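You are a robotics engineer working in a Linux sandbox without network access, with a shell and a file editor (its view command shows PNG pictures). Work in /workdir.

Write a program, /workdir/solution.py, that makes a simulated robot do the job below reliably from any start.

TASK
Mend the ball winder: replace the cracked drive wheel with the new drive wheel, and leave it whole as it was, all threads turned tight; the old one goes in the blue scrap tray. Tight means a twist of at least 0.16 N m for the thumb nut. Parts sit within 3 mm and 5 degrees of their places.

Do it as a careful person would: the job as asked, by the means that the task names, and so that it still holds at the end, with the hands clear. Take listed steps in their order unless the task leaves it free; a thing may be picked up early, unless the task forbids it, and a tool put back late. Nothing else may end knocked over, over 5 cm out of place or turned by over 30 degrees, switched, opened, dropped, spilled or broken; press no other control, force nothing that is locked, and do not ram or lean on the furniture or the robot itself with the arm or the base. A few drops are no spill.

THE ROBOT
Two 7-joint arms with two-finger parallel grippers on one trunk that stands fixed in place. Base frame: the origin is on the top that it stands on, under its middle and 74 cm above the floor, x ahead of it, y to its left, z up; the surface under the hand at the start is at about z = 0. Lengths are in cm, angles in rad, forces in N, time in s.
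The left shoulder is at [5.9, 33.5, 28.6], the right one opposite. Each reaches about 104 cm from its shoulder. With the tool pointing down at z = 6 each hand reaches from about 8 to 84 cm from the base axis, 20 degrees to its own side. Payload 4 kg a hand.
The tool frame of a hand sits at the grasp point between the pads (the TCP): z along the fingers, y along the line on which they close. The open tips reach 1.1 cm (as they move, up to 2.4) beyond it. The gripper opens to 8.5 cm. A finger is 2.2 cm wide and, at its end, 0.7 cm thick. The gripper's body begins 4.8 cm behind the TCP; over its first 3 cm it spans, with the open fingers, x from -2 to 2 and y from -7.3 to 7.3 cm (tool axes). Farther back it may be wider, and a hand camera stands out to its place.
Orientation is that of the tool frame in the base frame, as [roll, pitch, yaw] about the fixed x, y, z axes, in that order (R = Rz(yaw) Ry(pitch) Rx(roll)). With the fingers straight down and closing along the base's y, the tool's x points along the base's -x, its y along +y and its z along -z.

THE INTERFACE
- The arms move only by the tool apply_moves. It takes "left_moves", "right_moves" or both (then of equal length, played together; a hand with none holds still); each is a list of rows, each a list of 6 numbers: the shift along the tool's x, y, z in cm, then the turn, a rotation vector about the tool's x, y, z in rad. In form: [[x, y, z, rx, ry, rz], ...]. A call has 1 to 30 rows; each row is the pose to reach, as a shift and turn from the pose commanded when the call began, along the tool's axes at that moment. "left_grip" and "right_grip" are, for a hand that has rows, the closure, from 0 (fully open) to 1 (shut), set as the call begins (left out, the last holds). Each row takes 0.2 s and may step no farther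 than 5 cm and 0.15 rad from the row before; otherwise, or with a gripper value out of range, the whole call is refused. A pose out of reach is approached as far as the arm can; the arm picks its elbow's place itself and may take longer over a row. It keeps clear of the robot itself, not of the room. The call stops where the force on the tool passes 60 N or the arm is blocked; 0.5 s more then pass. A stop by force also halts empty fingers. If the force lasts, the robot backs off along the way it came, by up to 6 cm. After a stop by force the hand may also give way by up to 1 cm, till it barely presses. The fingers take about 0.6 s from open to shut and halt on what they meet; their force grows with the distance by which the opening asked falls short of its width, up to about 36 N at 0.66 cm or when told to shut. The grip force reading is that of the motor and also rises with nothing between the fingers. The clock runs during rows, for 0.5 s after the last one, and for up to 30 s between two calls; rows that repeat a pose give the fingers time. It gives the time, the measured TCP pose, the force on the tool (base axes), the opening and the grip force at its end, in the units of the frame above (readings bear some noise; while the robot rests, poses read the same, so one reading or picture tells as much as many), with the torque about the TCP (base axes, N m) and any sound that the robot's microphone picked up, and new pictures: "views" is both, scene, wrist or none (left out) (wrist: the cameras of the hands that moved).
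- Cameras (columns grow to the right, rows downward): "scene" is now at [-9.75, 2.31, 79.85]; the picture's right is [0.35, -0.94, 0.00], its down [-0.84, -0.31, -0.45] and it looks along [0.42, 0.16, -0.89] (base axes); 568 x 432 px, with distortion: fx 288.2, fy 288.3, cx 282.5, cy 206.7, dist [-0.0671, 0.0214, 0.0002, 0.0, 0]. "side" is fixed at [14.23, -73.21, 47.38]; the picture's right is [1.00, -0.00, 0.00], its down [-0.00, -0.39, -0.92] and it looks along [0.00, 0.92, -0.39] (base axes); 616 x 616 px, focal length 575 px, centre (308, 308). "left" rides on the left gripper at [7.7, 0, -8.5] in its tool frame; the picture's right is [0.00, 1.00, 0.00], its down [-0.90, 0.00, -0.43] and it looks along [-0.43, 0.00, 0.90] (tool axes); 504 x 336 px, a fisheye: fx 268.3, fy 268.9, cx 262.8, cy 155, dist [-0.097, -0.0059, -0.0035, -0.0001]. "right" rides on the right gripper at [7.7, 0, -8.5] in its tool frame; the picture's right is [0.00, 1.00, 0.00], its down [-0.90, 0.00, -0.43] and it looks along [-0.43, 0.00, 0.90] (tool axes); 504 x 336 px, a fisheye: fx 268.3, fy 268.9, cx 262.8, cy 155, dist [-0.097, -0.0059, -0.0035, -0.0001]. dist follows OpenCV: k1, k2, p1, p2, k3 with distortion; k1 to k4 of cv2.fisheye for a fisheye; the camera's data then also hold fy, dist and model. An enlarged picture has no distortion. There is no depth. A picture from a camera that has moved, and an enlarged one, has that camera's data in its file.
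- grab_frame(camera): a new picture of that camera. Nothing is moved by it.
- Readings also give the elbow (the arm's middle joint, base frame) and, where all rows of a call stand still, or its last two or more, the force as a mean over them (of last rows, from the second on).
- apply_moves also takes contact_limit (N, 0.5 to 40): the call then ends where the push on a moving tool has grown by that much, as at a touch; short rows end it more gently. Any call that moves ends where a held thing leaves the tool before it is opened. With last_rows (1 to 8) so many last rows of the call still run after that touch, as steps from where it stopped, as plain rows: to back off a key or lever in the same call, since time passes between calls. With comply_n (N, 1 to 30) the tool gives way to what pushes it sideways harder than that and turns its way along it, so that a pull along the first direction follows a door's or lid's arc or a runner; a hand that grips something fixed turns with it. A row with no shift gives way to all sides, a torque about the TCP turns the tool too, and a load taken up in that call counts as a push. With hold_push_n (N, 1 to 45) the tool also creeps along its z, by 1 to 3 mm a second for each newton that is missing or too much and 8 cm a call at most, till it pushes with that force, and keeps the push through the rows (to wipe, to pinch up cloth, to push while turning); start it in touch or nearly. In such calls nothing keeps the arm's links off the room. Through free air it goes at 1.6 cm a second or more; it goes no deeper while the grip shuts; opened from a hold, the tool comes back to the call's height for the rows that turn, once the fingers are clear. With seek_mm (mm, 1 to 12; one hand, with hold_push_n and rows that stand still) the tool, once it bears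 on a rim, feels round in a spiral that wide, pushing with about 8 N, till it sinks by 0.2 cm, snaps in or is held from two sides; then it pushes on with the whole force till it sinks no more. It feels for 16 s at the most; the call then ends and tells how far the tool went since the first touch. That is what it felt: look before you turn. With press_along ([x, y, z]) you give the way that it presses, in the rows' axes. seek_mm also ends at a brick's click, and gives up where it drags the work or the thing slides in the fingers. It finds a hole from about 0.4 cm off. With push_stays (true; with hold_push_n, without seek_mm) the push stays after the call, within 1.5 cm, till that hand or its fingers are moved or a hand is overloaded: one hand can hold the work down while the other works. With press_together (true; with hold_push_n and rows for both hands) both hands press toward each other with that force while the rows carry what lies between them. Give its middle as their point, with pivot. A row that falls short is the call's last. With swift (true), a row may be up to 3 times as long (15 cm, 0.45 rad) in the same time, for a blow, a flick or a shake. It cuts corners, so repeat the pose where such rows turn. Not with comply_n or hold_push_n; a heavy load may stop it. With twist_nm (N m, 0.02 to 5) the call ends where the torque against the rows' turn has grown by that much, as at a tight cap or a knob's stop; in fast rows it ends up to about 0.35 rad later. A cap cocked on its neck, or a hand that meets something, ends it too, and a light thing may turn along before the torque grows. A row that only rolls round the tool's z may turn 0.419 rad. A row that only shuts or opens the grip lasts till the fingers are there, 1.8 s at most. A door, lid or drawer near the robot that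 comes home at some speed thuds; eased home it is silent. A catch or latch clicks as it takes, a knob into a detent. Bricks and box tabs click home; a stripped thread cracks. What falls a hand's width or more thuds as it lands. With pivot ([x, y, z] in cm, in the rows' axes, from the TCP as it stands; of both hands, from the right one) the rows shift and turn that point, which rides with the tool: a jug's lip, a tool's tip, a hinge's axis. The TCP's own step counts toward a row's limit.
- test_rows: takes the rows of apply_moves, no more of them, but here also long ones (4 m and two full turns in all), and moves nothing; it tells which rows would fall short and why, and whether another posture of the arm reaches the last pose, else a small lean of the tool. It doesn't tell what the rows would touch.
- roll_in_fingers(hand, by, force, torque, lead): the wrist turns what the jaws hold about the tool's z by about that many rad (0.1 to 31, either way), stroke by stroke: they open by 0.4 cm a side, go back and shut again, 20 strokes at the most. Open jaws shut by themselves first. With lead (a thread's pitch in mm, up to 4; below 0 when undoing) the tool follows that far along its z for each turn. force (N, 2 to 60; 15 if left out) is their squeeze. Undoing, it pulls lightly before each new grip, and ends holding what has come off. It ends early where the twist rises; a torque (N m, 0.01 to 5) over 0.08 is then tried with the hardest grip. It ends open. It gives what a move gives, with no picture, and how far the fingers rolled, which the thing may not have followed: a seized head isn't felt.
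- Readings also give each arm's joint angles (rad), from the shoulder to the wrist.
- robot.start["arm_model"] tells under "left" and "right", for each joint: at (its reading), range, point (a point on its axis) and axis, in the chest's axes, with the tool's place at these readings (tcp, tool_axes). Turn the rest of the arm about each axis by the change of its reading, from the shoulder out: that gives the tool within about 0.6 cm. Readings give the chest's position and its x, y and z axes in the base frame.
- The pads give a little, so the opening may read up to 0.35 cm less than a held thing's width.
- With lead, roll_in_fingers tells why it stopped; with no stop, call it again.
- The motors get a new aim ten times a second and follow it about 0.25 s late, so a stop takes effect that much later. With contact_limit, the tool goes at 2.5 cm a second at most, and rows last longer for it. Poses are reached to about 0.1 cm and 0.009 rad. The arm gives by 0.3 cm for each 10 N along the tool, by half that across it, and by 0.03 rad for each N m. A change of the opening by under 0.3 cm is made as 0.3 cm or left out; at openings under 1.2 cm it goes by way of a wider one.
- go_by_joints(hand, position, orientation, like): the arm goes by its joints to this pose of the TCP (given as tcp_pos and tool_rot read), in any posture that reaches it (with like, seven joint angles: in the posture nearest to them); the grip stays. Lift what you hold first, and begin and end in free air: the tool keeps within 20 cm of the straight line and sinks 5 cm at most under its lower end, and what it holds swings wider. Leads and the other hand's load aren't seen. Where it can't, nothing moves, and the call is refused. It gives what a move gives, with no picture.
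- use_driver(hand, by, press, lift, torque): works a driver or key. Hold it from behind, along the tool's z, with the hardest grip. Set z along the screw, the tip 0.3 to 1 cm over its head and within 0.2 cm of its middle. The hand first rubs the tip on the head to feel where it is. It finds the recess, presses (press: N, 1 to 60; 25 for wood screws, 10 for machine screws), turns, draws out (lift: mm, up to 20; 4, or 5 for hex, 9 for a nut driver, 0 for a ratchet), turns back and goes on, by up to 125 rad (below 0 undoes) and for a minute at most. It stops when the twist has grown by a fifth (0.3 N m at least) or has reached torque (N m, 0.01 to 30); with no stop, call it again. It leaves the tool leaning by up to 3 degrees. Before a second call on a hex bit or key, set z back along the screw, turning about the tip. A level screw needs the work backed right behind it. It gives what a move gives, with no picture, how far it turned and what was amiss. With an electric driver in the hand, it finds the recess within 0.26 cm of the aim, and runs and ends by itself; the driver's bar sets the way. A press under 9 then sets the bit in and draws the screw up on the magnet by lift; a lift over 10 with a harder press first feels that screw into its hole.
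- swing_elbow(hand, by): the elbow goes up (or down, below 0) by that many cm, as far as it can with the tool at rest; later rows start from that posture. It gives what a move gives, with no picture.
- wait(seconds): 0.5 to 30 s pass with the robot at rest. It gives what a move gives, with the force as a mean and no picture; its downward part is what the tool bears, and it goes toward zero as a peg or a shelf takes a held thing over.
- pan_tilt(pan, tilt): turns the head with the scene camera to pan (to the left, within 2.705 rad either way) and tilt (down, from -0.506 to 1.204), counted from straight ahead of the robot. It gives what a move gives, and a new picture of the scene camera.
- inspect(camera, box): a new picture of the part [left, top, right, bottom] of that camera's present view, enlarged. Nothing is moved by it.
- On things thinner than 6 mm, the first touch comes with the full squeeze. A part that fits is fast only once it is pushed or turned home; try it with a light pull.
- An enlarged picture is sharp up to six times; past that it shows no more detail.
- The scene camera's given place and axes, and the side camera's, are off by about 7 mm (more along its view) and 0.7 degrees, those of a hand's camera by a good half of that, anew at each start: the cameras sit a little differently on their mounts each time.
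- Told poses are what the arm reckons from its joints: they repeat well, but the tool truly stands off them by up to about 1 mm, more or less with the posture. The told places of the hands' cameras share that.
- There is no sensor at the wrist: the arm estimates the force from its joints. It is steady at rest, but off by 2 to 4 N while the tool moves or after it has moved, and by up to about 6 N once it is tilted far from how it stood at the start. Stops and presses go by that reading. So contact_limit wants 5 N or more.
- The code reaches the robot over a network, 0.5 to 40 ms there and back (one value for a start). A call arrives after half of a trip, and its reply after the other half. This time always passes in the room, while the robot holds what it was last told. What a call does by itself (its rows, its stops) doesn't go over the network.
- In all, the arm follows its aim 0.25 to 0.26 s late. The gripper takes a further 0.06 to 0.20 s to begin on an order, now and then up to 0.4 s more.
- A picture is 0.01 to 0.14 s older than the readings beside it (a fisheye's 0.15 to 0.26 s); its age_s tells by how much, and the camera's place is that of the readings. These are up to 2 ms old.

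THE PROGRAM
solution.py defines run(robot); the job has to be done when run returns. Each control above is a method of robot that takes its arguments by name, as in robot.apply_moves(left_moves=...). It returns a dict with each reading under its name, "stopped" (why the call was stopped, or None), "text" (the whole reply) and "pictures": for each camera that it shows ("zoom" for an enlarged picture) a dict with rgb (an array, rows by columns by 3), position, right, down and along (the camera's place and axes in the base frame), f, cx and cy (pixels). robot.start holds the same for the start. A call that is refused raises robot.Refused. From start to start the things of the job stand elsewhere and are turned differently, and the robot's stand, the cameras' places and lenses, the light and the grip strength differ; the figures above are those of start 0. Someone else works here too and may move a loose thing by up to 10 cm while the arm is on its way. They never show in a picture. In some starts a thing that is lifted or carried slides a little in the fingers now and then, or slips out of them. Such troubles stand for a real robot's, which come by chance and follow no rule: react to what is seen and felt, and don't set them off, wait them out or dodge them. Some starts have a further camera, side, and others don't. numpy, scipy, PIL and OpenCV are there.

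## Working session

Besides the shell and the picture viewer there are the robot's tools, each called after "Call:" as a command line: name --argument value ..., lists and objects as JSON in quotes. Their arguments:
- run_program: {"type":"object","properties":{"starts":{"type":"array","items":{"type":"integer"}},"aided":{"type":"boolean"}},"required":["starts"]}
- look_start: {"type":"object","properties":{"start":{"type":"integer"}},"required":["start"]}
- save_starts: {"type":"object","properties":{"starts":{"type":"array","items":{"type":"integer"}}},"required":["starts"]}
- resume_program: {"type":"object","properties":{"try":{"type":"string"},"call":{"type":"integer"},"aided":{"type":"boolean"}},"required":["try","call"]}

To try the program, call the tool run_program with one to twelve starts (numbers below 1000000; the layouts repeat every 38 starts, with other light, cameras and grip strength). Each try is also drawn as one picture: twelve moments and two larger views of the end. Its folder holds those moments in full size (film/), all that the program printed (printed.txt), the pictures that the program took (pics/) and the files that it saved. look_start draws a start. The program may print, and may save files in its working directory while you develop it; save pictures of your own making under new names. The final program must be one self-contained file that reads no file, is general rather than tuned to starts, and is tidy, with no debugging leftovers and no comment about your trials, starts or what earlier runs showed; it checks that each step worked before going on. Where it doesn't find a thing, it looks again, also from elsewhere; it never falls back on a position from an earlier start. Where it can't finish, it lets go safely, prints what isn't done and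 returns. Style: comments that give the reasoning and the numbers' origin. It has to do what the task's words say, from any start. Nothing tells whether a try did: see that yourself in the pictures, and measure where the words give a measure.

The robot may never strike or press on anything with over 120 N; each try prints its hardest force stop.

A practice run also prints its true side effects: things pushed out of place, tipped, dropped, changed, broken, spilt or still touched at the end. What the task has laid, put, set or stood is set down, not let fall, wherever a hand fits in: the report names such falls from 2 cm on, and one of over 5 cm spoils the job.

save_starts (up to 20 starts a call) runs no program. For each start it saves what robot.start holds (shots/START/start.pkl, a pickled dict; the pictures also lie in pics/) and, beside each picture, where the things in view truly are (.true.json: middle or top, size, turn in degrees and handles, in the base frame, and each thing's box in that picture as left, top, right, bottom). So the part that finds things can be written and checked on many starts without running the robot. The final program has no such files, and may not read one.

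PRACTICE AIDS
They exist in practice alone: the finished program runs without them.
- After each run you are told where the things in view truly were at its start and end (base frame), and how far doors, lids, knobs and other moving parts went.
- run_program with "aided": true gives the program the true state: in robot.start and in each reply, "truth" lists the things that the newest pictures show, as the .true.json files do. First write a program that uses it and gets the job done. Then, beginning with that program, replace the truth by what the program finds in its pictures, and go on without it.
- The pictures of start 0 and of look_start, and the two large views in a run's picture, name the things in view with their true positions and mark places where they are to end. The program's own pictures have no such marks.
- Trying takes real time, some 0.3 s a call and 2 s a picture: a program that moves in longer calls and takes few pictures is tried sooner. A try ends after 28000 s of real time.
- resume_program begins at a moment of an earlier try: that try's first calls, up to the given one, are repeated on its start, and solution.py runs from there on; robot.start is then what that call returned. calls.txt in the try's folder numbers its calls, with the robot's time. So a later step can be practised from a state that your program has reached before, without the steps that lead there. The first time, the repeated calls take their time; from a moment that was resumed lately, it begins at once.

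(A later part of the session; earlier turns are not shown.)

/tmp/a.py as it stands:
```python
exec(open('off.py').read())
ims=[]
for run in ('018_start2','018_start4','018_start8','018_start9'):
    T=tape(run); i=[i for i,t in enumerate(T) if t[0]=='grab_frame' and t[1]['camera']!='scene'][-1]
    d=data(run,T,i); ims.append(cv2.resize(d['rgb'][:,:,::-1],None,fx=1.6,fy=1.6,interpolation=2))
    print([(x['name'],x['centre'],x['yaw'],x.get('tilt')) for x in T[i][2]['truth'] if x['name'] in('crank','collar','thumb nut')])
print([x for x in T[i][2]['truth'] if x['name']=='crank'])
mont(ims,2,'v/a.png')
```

Call:
run_program --starts '[32,33,34,35,36,37,228,229,230,231,232,233]'

```text
start 32: the program ran to its end; ended at 511 s after 388 calls; force stops 0; side effects: none; picture: runs/029_start32/film.png
truly, at the start (base frame, cm): ball winder base middle [28.0, 26.1, 6.9], turned -88.0 degrees; drive wheel middle [13.7, 10.9, 1.4], turned -137.0 degrees; crank middle [28.2, 17.7, 6.6], turned -88.0 degrees; collar middle [28.1, 20.4, 6.1], turned -88.0 degrees; thumb nut middle [28.1, 20.4, 7.2], turned -88.0 degrees; cracked drive wheel middle [28.1, 20.4, 4.2], turned -88.0 degrees; blue scrap tray top [20.2, 55.0, 0.4], turned -90.0 degrees; leaflet middle [49.0, 16.8, 13.3], turned -87.0 degrees; wound wool ball middle [46.5, -13.0, 3.2], turned 110.0 degrees; wound wool ball middle [46.5, 63.0, 3.2], turned -40.0 degrees; scrap tray middle [20.2, 55.0, 1.0], turned -90.0 degrees
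truly, at the end (base frame, cm): ball winder base middle [27.9, 26.1, 6.9], turned -89.0 degrees; drive wheel middle [27.9, 20.4, 4.2], turned -179.0 degrees; crank middle [28.0, 17.8, 6.6], turned -89.0 degrees; collar middle [28.0, 20.4, 6.1], turned -67.0 degrees; thumb nut middle [28.0, 20.4, 7.2], turned -36.0 degrees; cracked drive wheel middle [20.4, 55.1, 1.8], turned 46.0 degrees; blue scrap tray top [20.2, 55.0, 0.4], turned -90.0 degrees; wound wool ball middle [28.5, -28.0, 3.2], turned 60.0 degrees; scrap tray middle [20.2, 55.0, 1.0], turned -90.0 degrees; wound wool ball middle [55.5, -30.0, 3.2], turned 160.0 degrees; wound wool ball middle [28.5, 78.0, 3.2], turned -90.0 degrees; wound wool ball middle [46.5, -13.0, 3.2], turned 110.0 degrees; wound wool ball middle [46.5, 63.0, 3.2], turned -40.0 degrees
The ball winder is mended.

start 33: the program ran to its end; ended at 480 s after 364 calls; force stops 0; side effects: none; picture: runs/029_start33/film.png
truly, at the start (base frame, cm): ball winder base middle [23.1, -12.6, 6.9], turned -58.0 degrees; drive wheel middle [31.0, -35.0, 1.4], turned -44.0 degrees; crank middle [27.6, -19.8, 6.6], turned -58.0 degrees; collar middle [26.2, -17.5, 6.1], turned -58.0 degrees; thumb nut middle [26.2, -17.5, 7.2], turned -58.0 degrees; cracked drive wheel middle [26.2, -17.5, 4.2], turned -58.0 degrees; blue scrap tray top [25.2, 20.0, 0.4], turned -90.0 degrees; wound wool ball middle [51.5, -48.0, 3.2], turned 110.0 degrees; leaflet middle [53.1, -13.1, 13.3], turned -81.0 degrees; wound wool ball middle [60.5, -65.0, 3.2], turned 160.0 degrees; wound wool ball middle [33.5, -63.0, 3.2], turned 60.0 degrees; wound wool ball middle [51.5, 28.0, 3.2], turned -40.0 degrees
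truly, at the end (base frame, cm): ball winder base middle [23.1, -12.6, 6.9], turned -58.0 degrees; drive wheel middle [26.2, -17.5, 4.2], turned 32.0 degrees; crank middle [27.6, -19.8, 6.6], turned -57.0 degrees; collar middle [26.2, -17.5, 6.1], turned -156.0 degrees; thumb nut middle [26.2, -17.5, 7.2], turned -161.0 degrees; cracked drive wheel middle [25.3, 20.0, 1.8], turned -30.0 degrees; blue scrap tray top [25.2, 20.0, 0.4], turned -90.0 degrees; wound wool ball middle [33.5, 43.0, 3.2], turned -90.0 degrees; wound wool ball middle [33.5, -63.0, 3.2], turned 60.0 degrees; wound wool ball middle [51.5, 28.0, 3.2], turned -40.0 degrees; wound wool ball middle [60.5, 45.0, 3.2], turned 10.0 degrees; scrap tray middle [25.2, 20.0, 1.0], turned -90.0 degrees
The ball winder is mended.

start 34: the program ran to its end; ended at 511 s after 368 calls; force stops 0; side effects: none; picture: runs/029_start34/film.png
truly, at the start (base frame, cm): ball winder base middle [28.5, -20.7, 6.9], turned -172.0 degrees; drive wheel middle [17.7, -50.8, 1.4], turned -117.0 degrees; crank middle [20.1, -21.8, 6.6], turned -172.0 degrees; collar middle [22.8, -21.4, 6.1], turned -172.0 degrees; thumb nut middle [22.8, -21.4, 7.2], turned -172.0 degrees; cracked drive wheel middle [22.8, -21.4, 4.2], turned -172.0 degrees; blue scrap tray top [25.2, 15.0, 0.4], turned -90.0 degrees; leaflet middle [57.5, -17.9, 13.3], turned -95.0 degrees; wound wool ball middle [51.5, -53.0, 3.2], turned 110.0 degrees; wound wool ball middle [33.5, -68.0, 3.2], turned 60.0 degrees
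truly, at the end (base frame, cm): ball winder base middle [28.3, -20.8, 6.9], turned -172.0 degrees; drive wheel middle [22.7, -21.6, 4.2], turned 8.0 degrees; crank middle [20.1, -22.0, 6.6], turned -172.0 degrees; collar middle [22.7, -21.5, 6.1], turned 134.0 degrees; thumb nut middle [22.6, -21.6, 7.2], turned -62.0 degrees; cracked drive wheel middle [25.3, 15.1, 1.8], turned -45.0 degrees; blue scrap tray top [25.2, 15.0, 0.4], turned -90.0 degrees; wound wool ball middle [33.5, 38.0, 3.2], turned -90.0 degrees; wound wool ball middle [33.5, -68.0, 3.2], turned 60.0 degrees; wound wool ball middle [51.5, 23.0, 3.2], turned -40.0 degrees; wound wool ball middle [60.5, 40.0, 3.2], turned 10.0 degrees; scrap tray middle [25.2, 15.0, 1.0], turned -90.0 degrees; wound wool ball middle [51.5, -53.0, 3.2], turned 110.0 degrees
The ball winder is mended.

start 35: the program ran to its end; ended at 520 s after 387 calls; force stops 0; side effects: none; picture: runs/029_start35/film.png
truly, at the start (base frame, cm): ball winder base middle [22.9, 12.5, 6.9], turned -34.0 degrees; drive wheel middle [16.6, -11.1, 1.4], turned 121.0 degrees; crank middle [29.9, 7.8, 6.6], turned -34.0 degrees; collar middle [27.7, 9.3, 6.1], turned -34.0 degrees; thumb nut middle [27.7, 9.3, 7.2], turned -34.0 degrees; cracked drive wheel middle [27.7, 9.3, 4.2], turned -34.0 degrees; blue scrap tray top [20.2, 35.0, 0.4], turned -90.0 degrees; leaflet middle [51.8, 10.4, 13.3], turned -78.0 degrees; wound wool ball middle [46.5, 43.0, 3.2], turned -40.0 degrees; wound wool ball middle [55.5, 60.0, 3.2], turned 10.0 degrees; wound wool ball middle [28.5, 58.0, 3.2], turned -90.0 degrees; scrap tray middle [20.2, 35.0, 1.0], turned -90.0 degrees; wound wool ball middle [46.5,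 -33.0, 3.2], turned 110.0 degrees
truly, at the end (base frame, cm): ball winder base middle [22.9, 12.4, 6.9], turned -35.0 degrees; drive wheel middle [27.7, 9.1, 4.2], turned 145.0 degrees; crank middle [29.8, 7.5, 6.6], turned -35.0 degrees; collar middle [27.6, 9.1, 6.1], turned -29.0 degrees; thumb nut middle [27.6, 9.0, 7.2], turned 1.0 degrees; cracked drive wheel middle [20.3, 35.1, 1.8], turned -60.0 degrees; blue scrap tray top [20.2, 35.0, 0.4], turned -90.0 degrees; wound wool ball middle [28.5, 58.0, 3.2], turned -90.0 degrees; wound wool ball middle [28.5, -48.0, 3.2], turned 60.0 degrees; wound wool ball middle [46.5, 43.0, 3.2], turned -40.0 degrees; scrap tray middle [20.2, 35.0, 1.0], turned -90.0 degrees; wound wool ball middle [55.5, 60.0, 3.2], turned 10.0 degrees
Trying again: the crank has slipped out of the fingers.
The ball winder is mended.

start 36: the program ran to its end; ended at 512 s after 378 calls; force stops 0; side effects: none; picture: runs/029_start36/film.png
truly, at the start (base frame, cm): ball winder base middle [15.4, -9.3, 6.9], turned -115.0 degrees; drive wheel middle [27.5, -32.9, 1.4], turned -65.0 degrees; crank middle [11.9, -16.9, 6.6], turned -115.0 degrees; collar middle [13.0, -14.5, 6.1], turned -115.0 degrees; thumb nut middle [13.0, -14.5, 7.2], turned -115.0 degrees; cracked drive wheel middle [13.0, -14.5, 4.2], turned -115.0 degrees; blue scrap tray top [25.2, 30.0, 0.4], turned -90.0 degrees; leaflet middle [52.7, 5.3, 13.3], turned -101.0 degrees; wound wool ball middle [33.5, -53.0, 3.2], turned 60.0 degrees; wound wool ball middle [51.5, -38.0, 3.2], turned 110.0 degrees; wound wool ball middle [60.5, -55.0, 3.2], turned 160.0 degrees
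truly, at the end (base frame, cm): ball winder base middle [15.4, -9.3, 6.9], turned -115.0 degrees; drive wheel middle [13.0, -14.5, 4.2], turned -25.0 degrees; crank middle [11.9, -16.8, 6.6], turned -115.0 degrees; collar middle [13.0, -14.4, 6.1], turned -168.0 degrees; thumb nut middle [13.0, -14.5, 7.2], turned 148.0 degrees; cracked drive wheel middle [25.3, 30.0, 1.8], turned 75.0 degrees; blue scrap tray top [25.2, 30.0, 0.4], turned -90.0 degrees; wound wool ball middle [33.5, 53.0, 3.2], turned -90.0 degrees; wound wool ball middle [33.5, -53.0, 3.2], turned 60.0 degrees; wound wool ball middle [51.5, 38.0, 3.2], turned -40.0 degrees; scrap tray middle [25.2, 30.0, 1.0], turned -90.0 degrees; wound wool ball middle [60.5, 55.0, 3.2], turned 10.0 degrees
The ball winder is mended.

start 37: the program ran to its end; ended at 510 s after 372 calls; force stops 0; side effects: none; picture: runs/029_start37/film.png
truly, at the start (base frame, cm): ball winder base middle [25.7, 11.2, 6.9], turned -103.0 degrees; drive wheel middle [5.5, -20.3, 1.4], turned 160.0 degrees; crank middle [23.7, 3.0, 6.6], turned -103.0 degrees; collar middle [24.3, 5.6, 6.1], turned -103.0 degrees; thumb nut middle [24.3, 5.6, 7.2], turned -103.0 degrees; cracked drive wheel middle [24.3, 5.6, 4.2], turned -103.0 degrees; blue scrap tray top [25.2, 40.0, 0.4], turned -90.0 degrees; leaflet middle [47.0, 7.5, 13.3], turned -86.0 degrees; scrap tray middle [25.2, 40.0, 1.0], turned -90.0 degrees; wound wool ball middle [51.5, 48.0, 3.2], turned -40.0 degrees; wound wool ball middle [51.5, -28.0, 3.2], turned 110.0 degrees
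truly, at the end (base frame, cm): ball winder base middle [25.7, 11.1, 6.9], turned -103.0 degrees; drive wheel middle [24.4, 5.5, 4.2], turned -13.0 degrees; crank middle [23.7, 3.0, 6.6], turned -104.0 degrees; collar middle [24.3, 5.5, 6.1], turned -21.0 degrees; thumb nut middle [24.4, 5.5, 7.2], turned -52.0 degrees; cracked drive wheel middle [25.4, 40.0, 1.8], turned 15.0 degrees; blue scrap tray top [25.2, 40.0, 0.4], turned -90.0 degrees; wound wool ball middle [33.5, 63.0, 3.2], turned -90.0 degrees; wound wool ball middle [33.5, -43.0, 3.2], turned 60.0 degrees; scrap tray middle [25.2, 40.0, 1.0], turned -90.0 degrees; sealed dye tub middle [35.5, -85.0, 4.2], turned -110.0 degrees
The ball winder is mended.

start 228: the program ran to its end; ended at 489 s after 360 calls; force stops 0; side effects: none; picture: runs/029_start228/film.png
truly, at the start (base frame, cm): ball winder base middle [21.0, 12.3, 6.9], turned -40.0 degrees; drive wheel middle [14.3, -16.3, 1.4], turned 150.0 degrees; crank middle [27.4, 6.8, 6.6], turned -40.0 degrees; collar middle [25.4, 8.5, 6.1], turned -40.0 degrees; thumb nut middle [25.4, 8.5, 7.2], turned -40.0 degrees; cracked drive wheel middle [25.4, 8.5, 4.2], turned -40.0 degrees; blue scrap tray top [20.2, 35.0, 0.4], turned -90.0 degrees; leaflet middle [52.1, 5.0, 13.3], turned -84.0 degrees; wound wool ball middle [46.5, 43.0, 3.2], turned -40.0 degrees; wound wool ball middle [55.5, 60.0, 3.2], turned 10.0 degrees; wound wool ball middle [28.5, 58.0, 3.2], turned -90.0 degrees; wound wool ball middle [46.5, -33.0, 3.2], turned 110.0 degrees
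truly, at the end (base frame, cm): ball winder base middle [21.0, 12.1, 6.9], turned -41.0 degrees; drive wheel middle [25.3, 8.3, 4.2], turned 139.0 degrees; crank middle [27.3, 6.6, 6.6], turned -41.0 degrees; collar middle [25.3, 8.3, 6.1], turned 13.0 degrees; thumb nut middle [25.3, 8.4, 7.2], turned 40.0 degrees; cracked drive wheel middle [20.2, 35.1, 1.8], turned -45.0 degrees; blue scrap tray top [20.2, 35.0, 0.4], turned -90.0 degrees; wound wool ball middle [28.5, 58.0, 3.2], turned -90.0 degrees; wound wool ball middle [28.5, -48.0, 3.2], turned 60.0 degrees; wound wool ball middle [46.5, 43.0, 3.2], turned -40.0 degrees; scrap tray middle [20.2, 35.0, 1.0], turned -90.0 degrees; wound wool ball middle [55.5, 60.0, 3.2], turned 10.0 degrees
The ball winder is mended.

start 229: the program ran to its end; ended at 543 s after 402 calls; force stops 0; side effects: none; picture: runs/029_start229/film.png
truly, at the start (base frame, cm): ball winder base middle [19.4, 1.9, 6.9], turned -138.0 degrees; drive wheel middle [19.9, -18.4, 1.4], turned -115.0 degrees; crank middle [13.2, -3.7, 6.6], turned -138.0 degrees; collar middle [15.1, -1.9, 6.1], turned -138.0 degrees; thumb nut middle [15.1, -1.9, 7.2], turned -138.0 degrees; cracked drive wheel middle [15.1, -1.9, 4.2], turned -138.0 degrees; blue scrap tray top [20.2, 25.0, 0.4], turned -90.0 degrees; leaflet middle [49.7, -6.5, 13.3], turned -72.0 degrees; wound wool ball middle [46.5, 33.0, 3.2], turned -40.0 degrees; scrap tray middle [20.2, 25.0, 1.0], turned -90.0 degrees; wound wool ball middle [46.5, -43.0, 3.2], turned 110.0 degrees; wound wool ball middle [28.5, 48.0, 3.2], turned -90.0 degrees
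truly, at the end (base frame, cm): ball winder base middle [19.3, 1.8, 6.9], turned -138.0 degrees; drive wheel middle [15.0, -2.0, 4.2], turned -138.0 degrees; crank middle [13.1, -3.8, 6.6], turned -138.0 degrees; collar middle [15.1, -2.0, 6.1], turned -85.0 degrees; thumb nut middle [15.1, -2.0, 7.2], turned 26.0 degrees; cracked drive wheel middle [20.3, 25.0, 1.8], turned 60.0 degrees; blue scrap tray top [20.2, 25.0, 0.4], turned -90.0 degrees; wound wool ball middle [28.5, -58.0, 3.2], turned 60.0 degrees; wound wool ball middle [28.5, 48.0, 3.2], turned -90.0 degrees; wound wool ball middle [46.5, 33.0, 3.2], turned -40.0 degrees; wound wool ball middle [46.5, -43.0, 3.2], turned 110.0 degrees; wound wool ball middle [55.5, 50.0, 3.2], turned 10.0 degrees; wound wool ball middle [55.5, -60.0, 3.2], turned 160.0 degrees; scrap tray middle [20.2, 25.0, 1.0], turned -90.0 degrees
The ball winder is mended.

start 230: the program ran to its end; ended at 529 s after 401 calls; force stops 0; side effects: none; picture: runs/029_start230/film.png
truly, at the start (base frame, cm): ball winder base middle [23.9, -20.8, 6.9], turned -170.0 degrees; drive wheel middle [22.7, -35.8, 1.4], turned 71.0 degrees; crank middle [15.6, -22.3, 6.6], turned -170.0 degrees; collar middle [18.2, -21.8, 6.1], turned -170.0 degrees; thumb nut middle [18.2, -21.8, 7.2], turned -170.0 degrees; cracked drive wheel middle [18.2, -21.8, 4.2], turned -170.0 degrees; blue scrap tray top [20.2, 5.0, 0.4], turned -90.0 degrees; wound wool ball middle [46.5, -63.0, 3.2], turned 110.0 degrees; leaflet middle [50.2, -20.7, 13.3], turned -97.0 degrees; wound wool ball middle [46.5, 13.0, 3.2], turned -40.0 degrees; scrap tray middle [20.2, 5.0, 1.0], turned -90.0 degrees; wound wool ball middle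 [55.5, -80.0, 3.2], turned 160.0 degrees; wound wool ball middle [28.5, -78.0, 3.2], turned 60.0 degrees
truly, at the end (base frame, cm): ball winder base middle [23.8, -20.7, 6.9], turned -170.0 degrees; drive wheel middle [18.2, -21.7, 4.2], turned 99.0 degrees; crank middle [15.6, -22.2, 6.6], turned -170.0 degrees; collar middle [18.2, -21.7, 6.1], turned -89.0 degrees; thumb nut middle [18.2, -21.7, 7.2], turned -148.0 degrees; cracked drive wheel middle [20.3, 5.0, 1.8], turned -45.0 degrees; blue scrap tray top [20.2, 5.0, 0.4], turned -90.0 degrees; wound wool ball middle [28.5, 28.0, 3.2], turned -90.0 degrees; wound wool ball middle [55.5, 30.0, 3.2], turned 10.0 degrees; wound wool ball middle [28.5, -78.0, 3.2], turned 60.0 degrees; wound wool ball middle [46.5, 13.0, 3.2], turned -40.0 degrees; wound wool ball middle [46.5, -63.0, 3.2], turned 110.0 degrees
Trying again: the thumb nut has slipped out of the fingers.
The ball winder is mended.

start 231: the program ran to its end; ended at 521 s after 377 calls; force stops 0; side effects: none; picture: runs/029_start231/film.png
truly, at the start (base frame, cm): ball winder base middle [28.2, 9.6, 6.9], turned -99.0 degrees; drive wheel middle [21.2, -20.4, 1.4], turned 133.0 degrees; crank middle [26.8, 1.3, 6.6], turned -99.0 degrees; collar middle [27.3, 3.9, 6.1], turned -99.0 degrees; thumb nut middle [27.3, 3.9, 7.2], turned -99.0 degrees; cracked drive wheel middle [27.3, 3.9, 4.2], turned -99.0 degrees; blue scrap tray top [25.2, 40.0, 0.4], turned -90.0 degrees; leaflet middle [54.3, 17.0, 13.3], turned -90.0 degrees; wound wool ball middle [51.5, 48.0, 3.2], turned -40.0 degrees; scrap tray middle [25.2, 40.0, 1.0], turned -90.0 degrees; wound wool ball middle [33.5, 63.0, 3.2], turned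 -90.0 degrees; wound wool ball middle [51.5, -28.0, 3.2], turned 110.0 degrees
truly, at the end (base frame, cm): ball winder base middle [28.2, 9.3, 6.9], turned -99.0 degrees; drive wheel middle [27.3, 3.6, 4.2], turned 171.0 degrees; crank middle [26.9, 1.0, 6.6], turned -99.0 degrees; collar middle [27.3, 3.7, 6.1], turned -92.0 degrees; thumb nut middle [27.3, 3.6, 7.2], turned -51.0 degrees; cracked drive wheel middle [25.4, 40.0, 1.8], turned 15.0 degrees; blue scrap tray top [25.2, 40.0, 0.4], turned -90.0 degrees; wound wool ball middle [33.5, -43.0, 3.2], turned 60.0 degrees; wound wool ball middle [33.5, 63.0, 3.2], turned -90.0 degrees; wound wool ball middle [51.5, -28.0, 3.2], turned 110.0 degrees; scrap tray middle [25.2, 40.0, 1.0], turned -90.0 degrees; wound wool ball middle [60.5, -45.0, 3.2], turned 160.0 degrees; wound wool ball middle [51.5, 48.0, 3.2], turned -40.0 degrees
The ball winder is mended.

start 232: the program ran to its end; ended at 531 s after 373 calls; force stops 0; side effects: none; picture: runs/029_start232/film.png
truly, at the start (base frame, cm): ball winder base middle [26.8, -0.3, 6.9], turned -141.0 degrees; drive wheel middle [19.8, -26.9, 1.4], turned -101.0 degrees; crank middle [20.2, -5.5, 6.6], turned -141.0 degrees; collar middle [22.3, -3.9, 6.1], turned -141.0 degrees; thumb nut middle [22.3, -3.9, 7.2], turned -141.0 degrees; cracked drive wheel middle [22.3, -3.9, 4.2], turned -141.0 degrees; blue scrap tray top [25.2, 30.0, 0.4], turned -90.0 degrees; wound wool ball middle [51.5, -38.0, 3.2], turned 110.0 degrees; leaflet middle [59.7, -7.1, 13.3], turned -90.0 degrees; wound wool ball middle [51.5, 38.0, 3.2], turned -40.0 degrees; scrap tray middle [25.2, 30.0, 1.0], turned -90.0 degrees; wound wool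 ball middle [33.5, -53.0, 3.2], turned 60.0 degrees; wound wool ball middle [60.5, -55.0, 3.2], turned 160.0 degrees
truly, at the end (base frame, cm): ball winder base middle [26.8, -0.3, 6.9], turned -141.0 degrees; drive wheel middle [22.2, -3.8, 4.2], turned 128.0 degrees; crank middle [20.1, -5.5, 6.6], turned -142.0 degrees; collar middle [22.3, -3.9, 6.1], turned 136.0 degrees; thumb nut middle [22.3, -3.9, 7.2], turned -107.0 degrees; cracked drive wheel middle [25.1, 30.0, 1.8], turned -120.0 degrees; blue scrap tray top [25.2, 30.0, 0.4], turned -90.0 degrees; wound wool ball middle [33.5, 53.0, 3.2], turned -90.0 degrees; wound wool ball middle [33.5, -53.0, 3.2], turned 60.0 degrees; wound wool ball middle [51.5, 38.0, 3.2], turned -40.0 degrees; scrap tray middle [25.2, 30.0, 1.0], turned -90.0 degrees; wound wool ball middle [60.5, 55.0, 3.2], turned 10.0 degrees
The ball winder is mended.

start 233: the program ran to its end; ended at 511 s after 372 calls; force stops 0; side effects: none; picture: runs/029_start233/film.png
truly, at the start (base frame, cm): ball winder base middle [12.5, 4.7, 6.9], turned 83.0 degrees; drive wheel middle [22.7, 33.5, 1.4], turned -6.0 degrees; crank middle [13.5, 13.0, 6.6], turned 83.0 degrees; collar middle [13.2, 10.4, 6.1], turned 83.0 degrees; thumb nut middle [13.2, 10.4, 7.2], turned 83.0 degrees; cracked drive wheel middle [13.2, 10.4, 4.2], turned 83.0 degrees; blue scrap tray top [4.8, -20.0, 0.4], turned 90.0 degrees
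truly, at the end (base frame, cm): ball winder base middle [12.6, 4.7, 6.9], turned 83.0 degrees; drive wheel middle [13.2, 10.5, 4.2], turned 83.0 degrees; crank middle [13.6, 13.1, 6.6], turned 82.0 degrees; collar middle [13.3, 10.4, 6.1], turned 70.0 degrees; thumb nut middle [13.2, 10.4, 7.2], turned 40.0 degrees; cracked drive wheel middle [4.6, -20.0, 1.8], turned -120.0 degrees; blue scrap tray top [4.8, -20.0, 0.4], turned 90.0 degrees; wound wool ball middle [-3.5, 63.0, 3.2], turned -120.0 degrees
The ball winder is mended.
```

View /workdir/runs/029_start35/film.png

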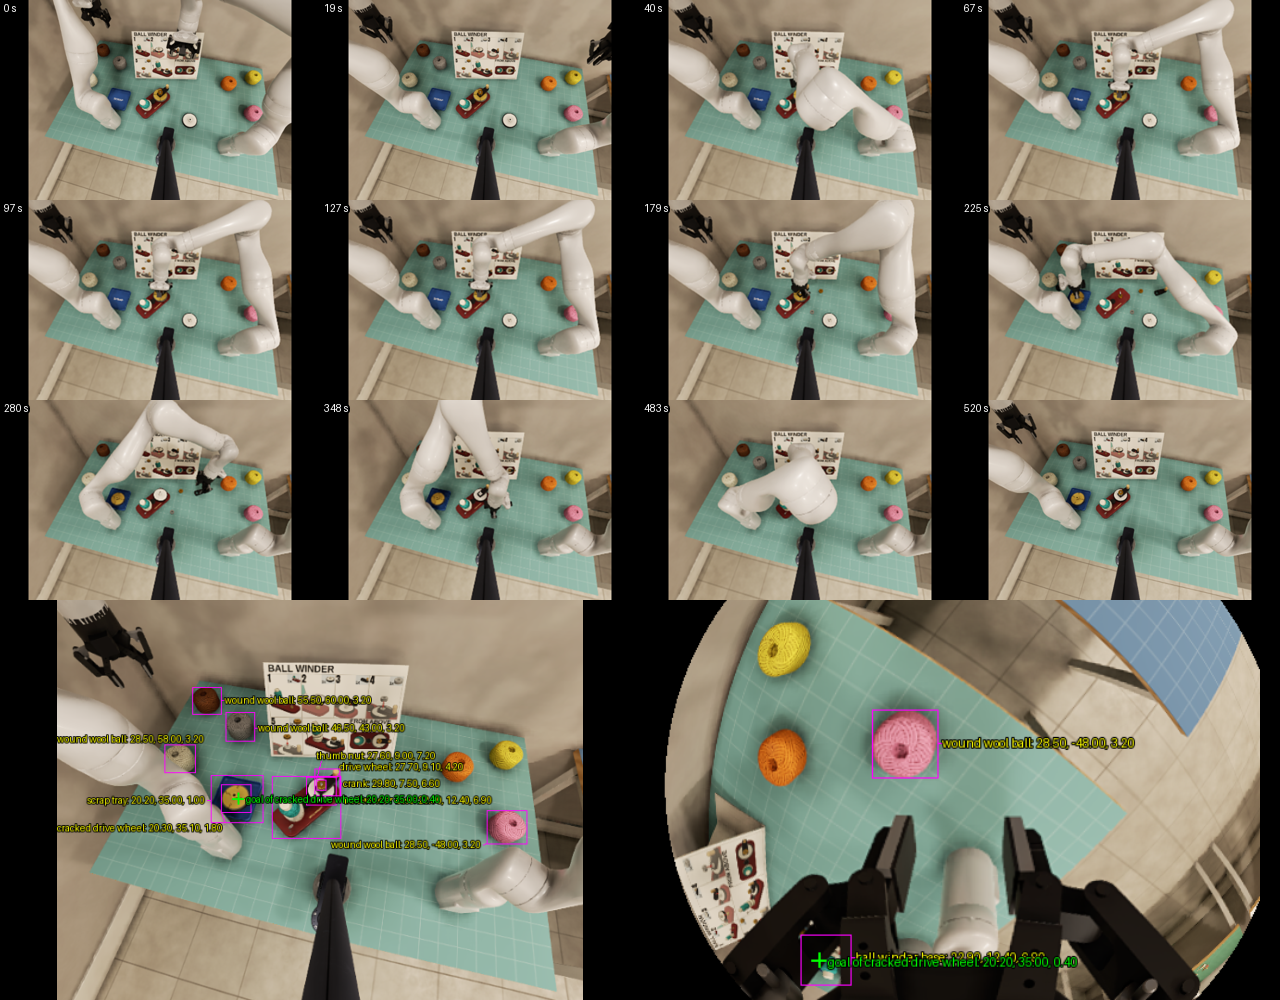

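View /workdir/runs/029_start233/film.png

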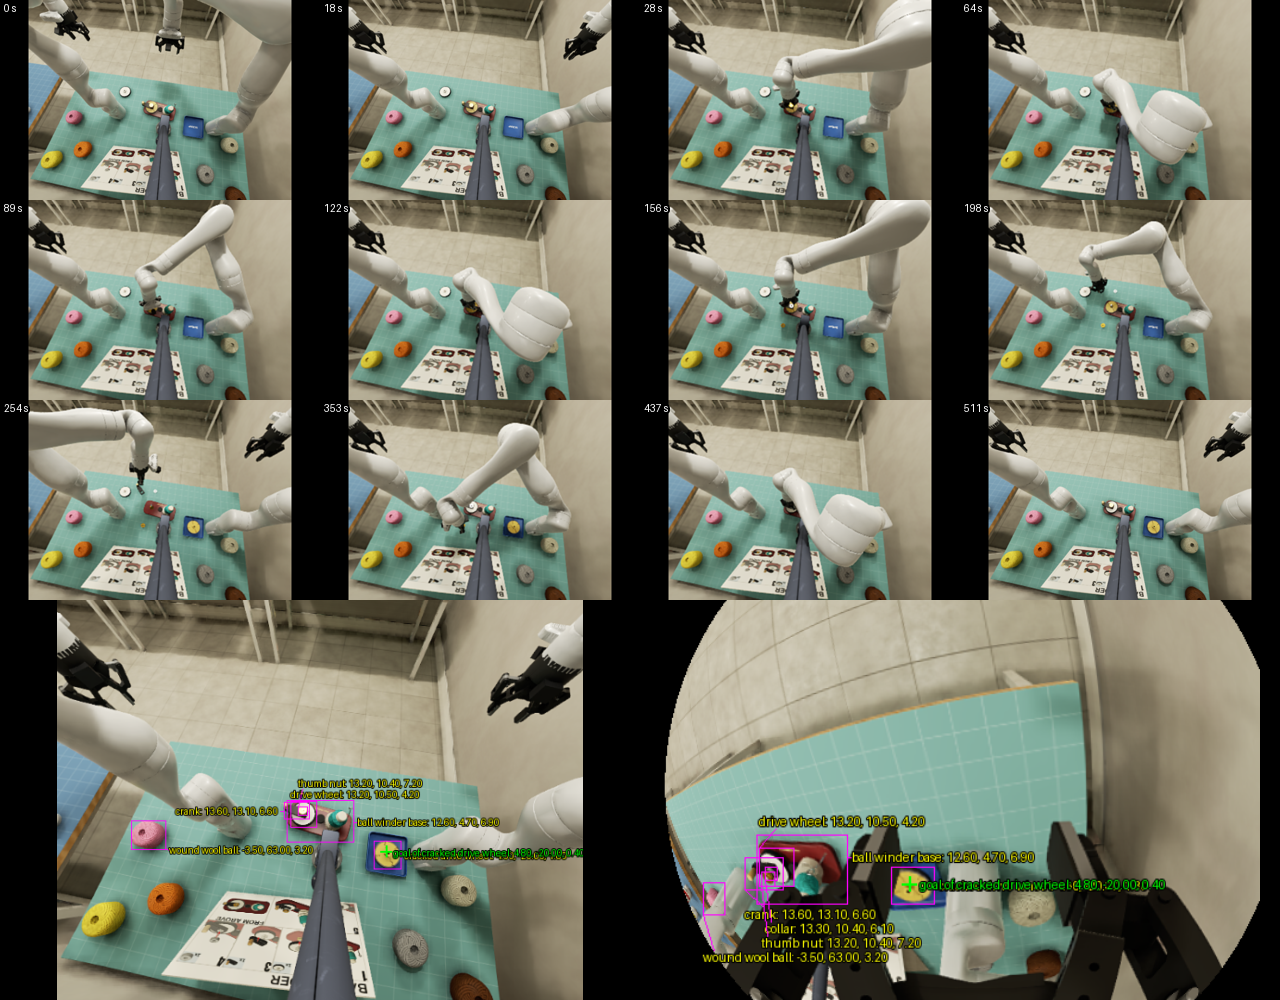

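```bash
cd /workdir && cmp final_v1.py solution.py && echo same; grep -nE "open\(|truth|pickle|imwrite|imread|start [0-9]|trial|debug" solution.py; for d in runs/025_start* runs/029_start*; do echo "$d: $(tr '\n' '|' < $d/printed.txt)"; done
```

```text
same
runs/025_start20: The ball winder is mended.|
runs/025_start21: The ball winder is mended.|
runs/025_start22: The ball winder is mended.|
runs/025_start23: The ball winder is mended.|
runs/025_start24: The ball winder is mended.|
runs/025_start25: Trying again: the thumb nut has slipped out of the fingers.|The ball winder is mended.|
runs/025_start26: Trying again: the fingers have missed the collar.|Trying again: the collar has slipped out of the fingers.|The ball winder is mended.|
runs/025_start27: The ball winder is mended.|
runs/025_start28: Trying again: the crank has slipped out of the fingers.|The ball winder is mended.|
runs/025_start29: The ball winder is mended.|
runs/025_start30: Trying again: the fingers have missed the collar.|The ball winder is mended.|
runs/025_start31: The ball winder is mended.|
runs/029_start228: The ball winder is mended.|
runs/029_start229: The ball winder is mended.|
runs/029_start230: Trying again: the thumb nut has slipped out of the fingers.|The ball winder is mended.|
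runs/029_start231: The ball winder is mended.|
runs/029_start232: The ball winder is mended.|
runs/029_start233: The ball winder is mended.|
runs/029_start32: The ball winder is mended.|
runs/029_start33: The ball winder is mended.|
runs/029_start34: The ball winder is mended.|
runs/029_start35: Trying again: the crank has slipped out of the fingers.|The ball winder is mended.|
runs/029_start36: The ball winder is mended.|
runs/029_start37: The ball winder is mended.|
```

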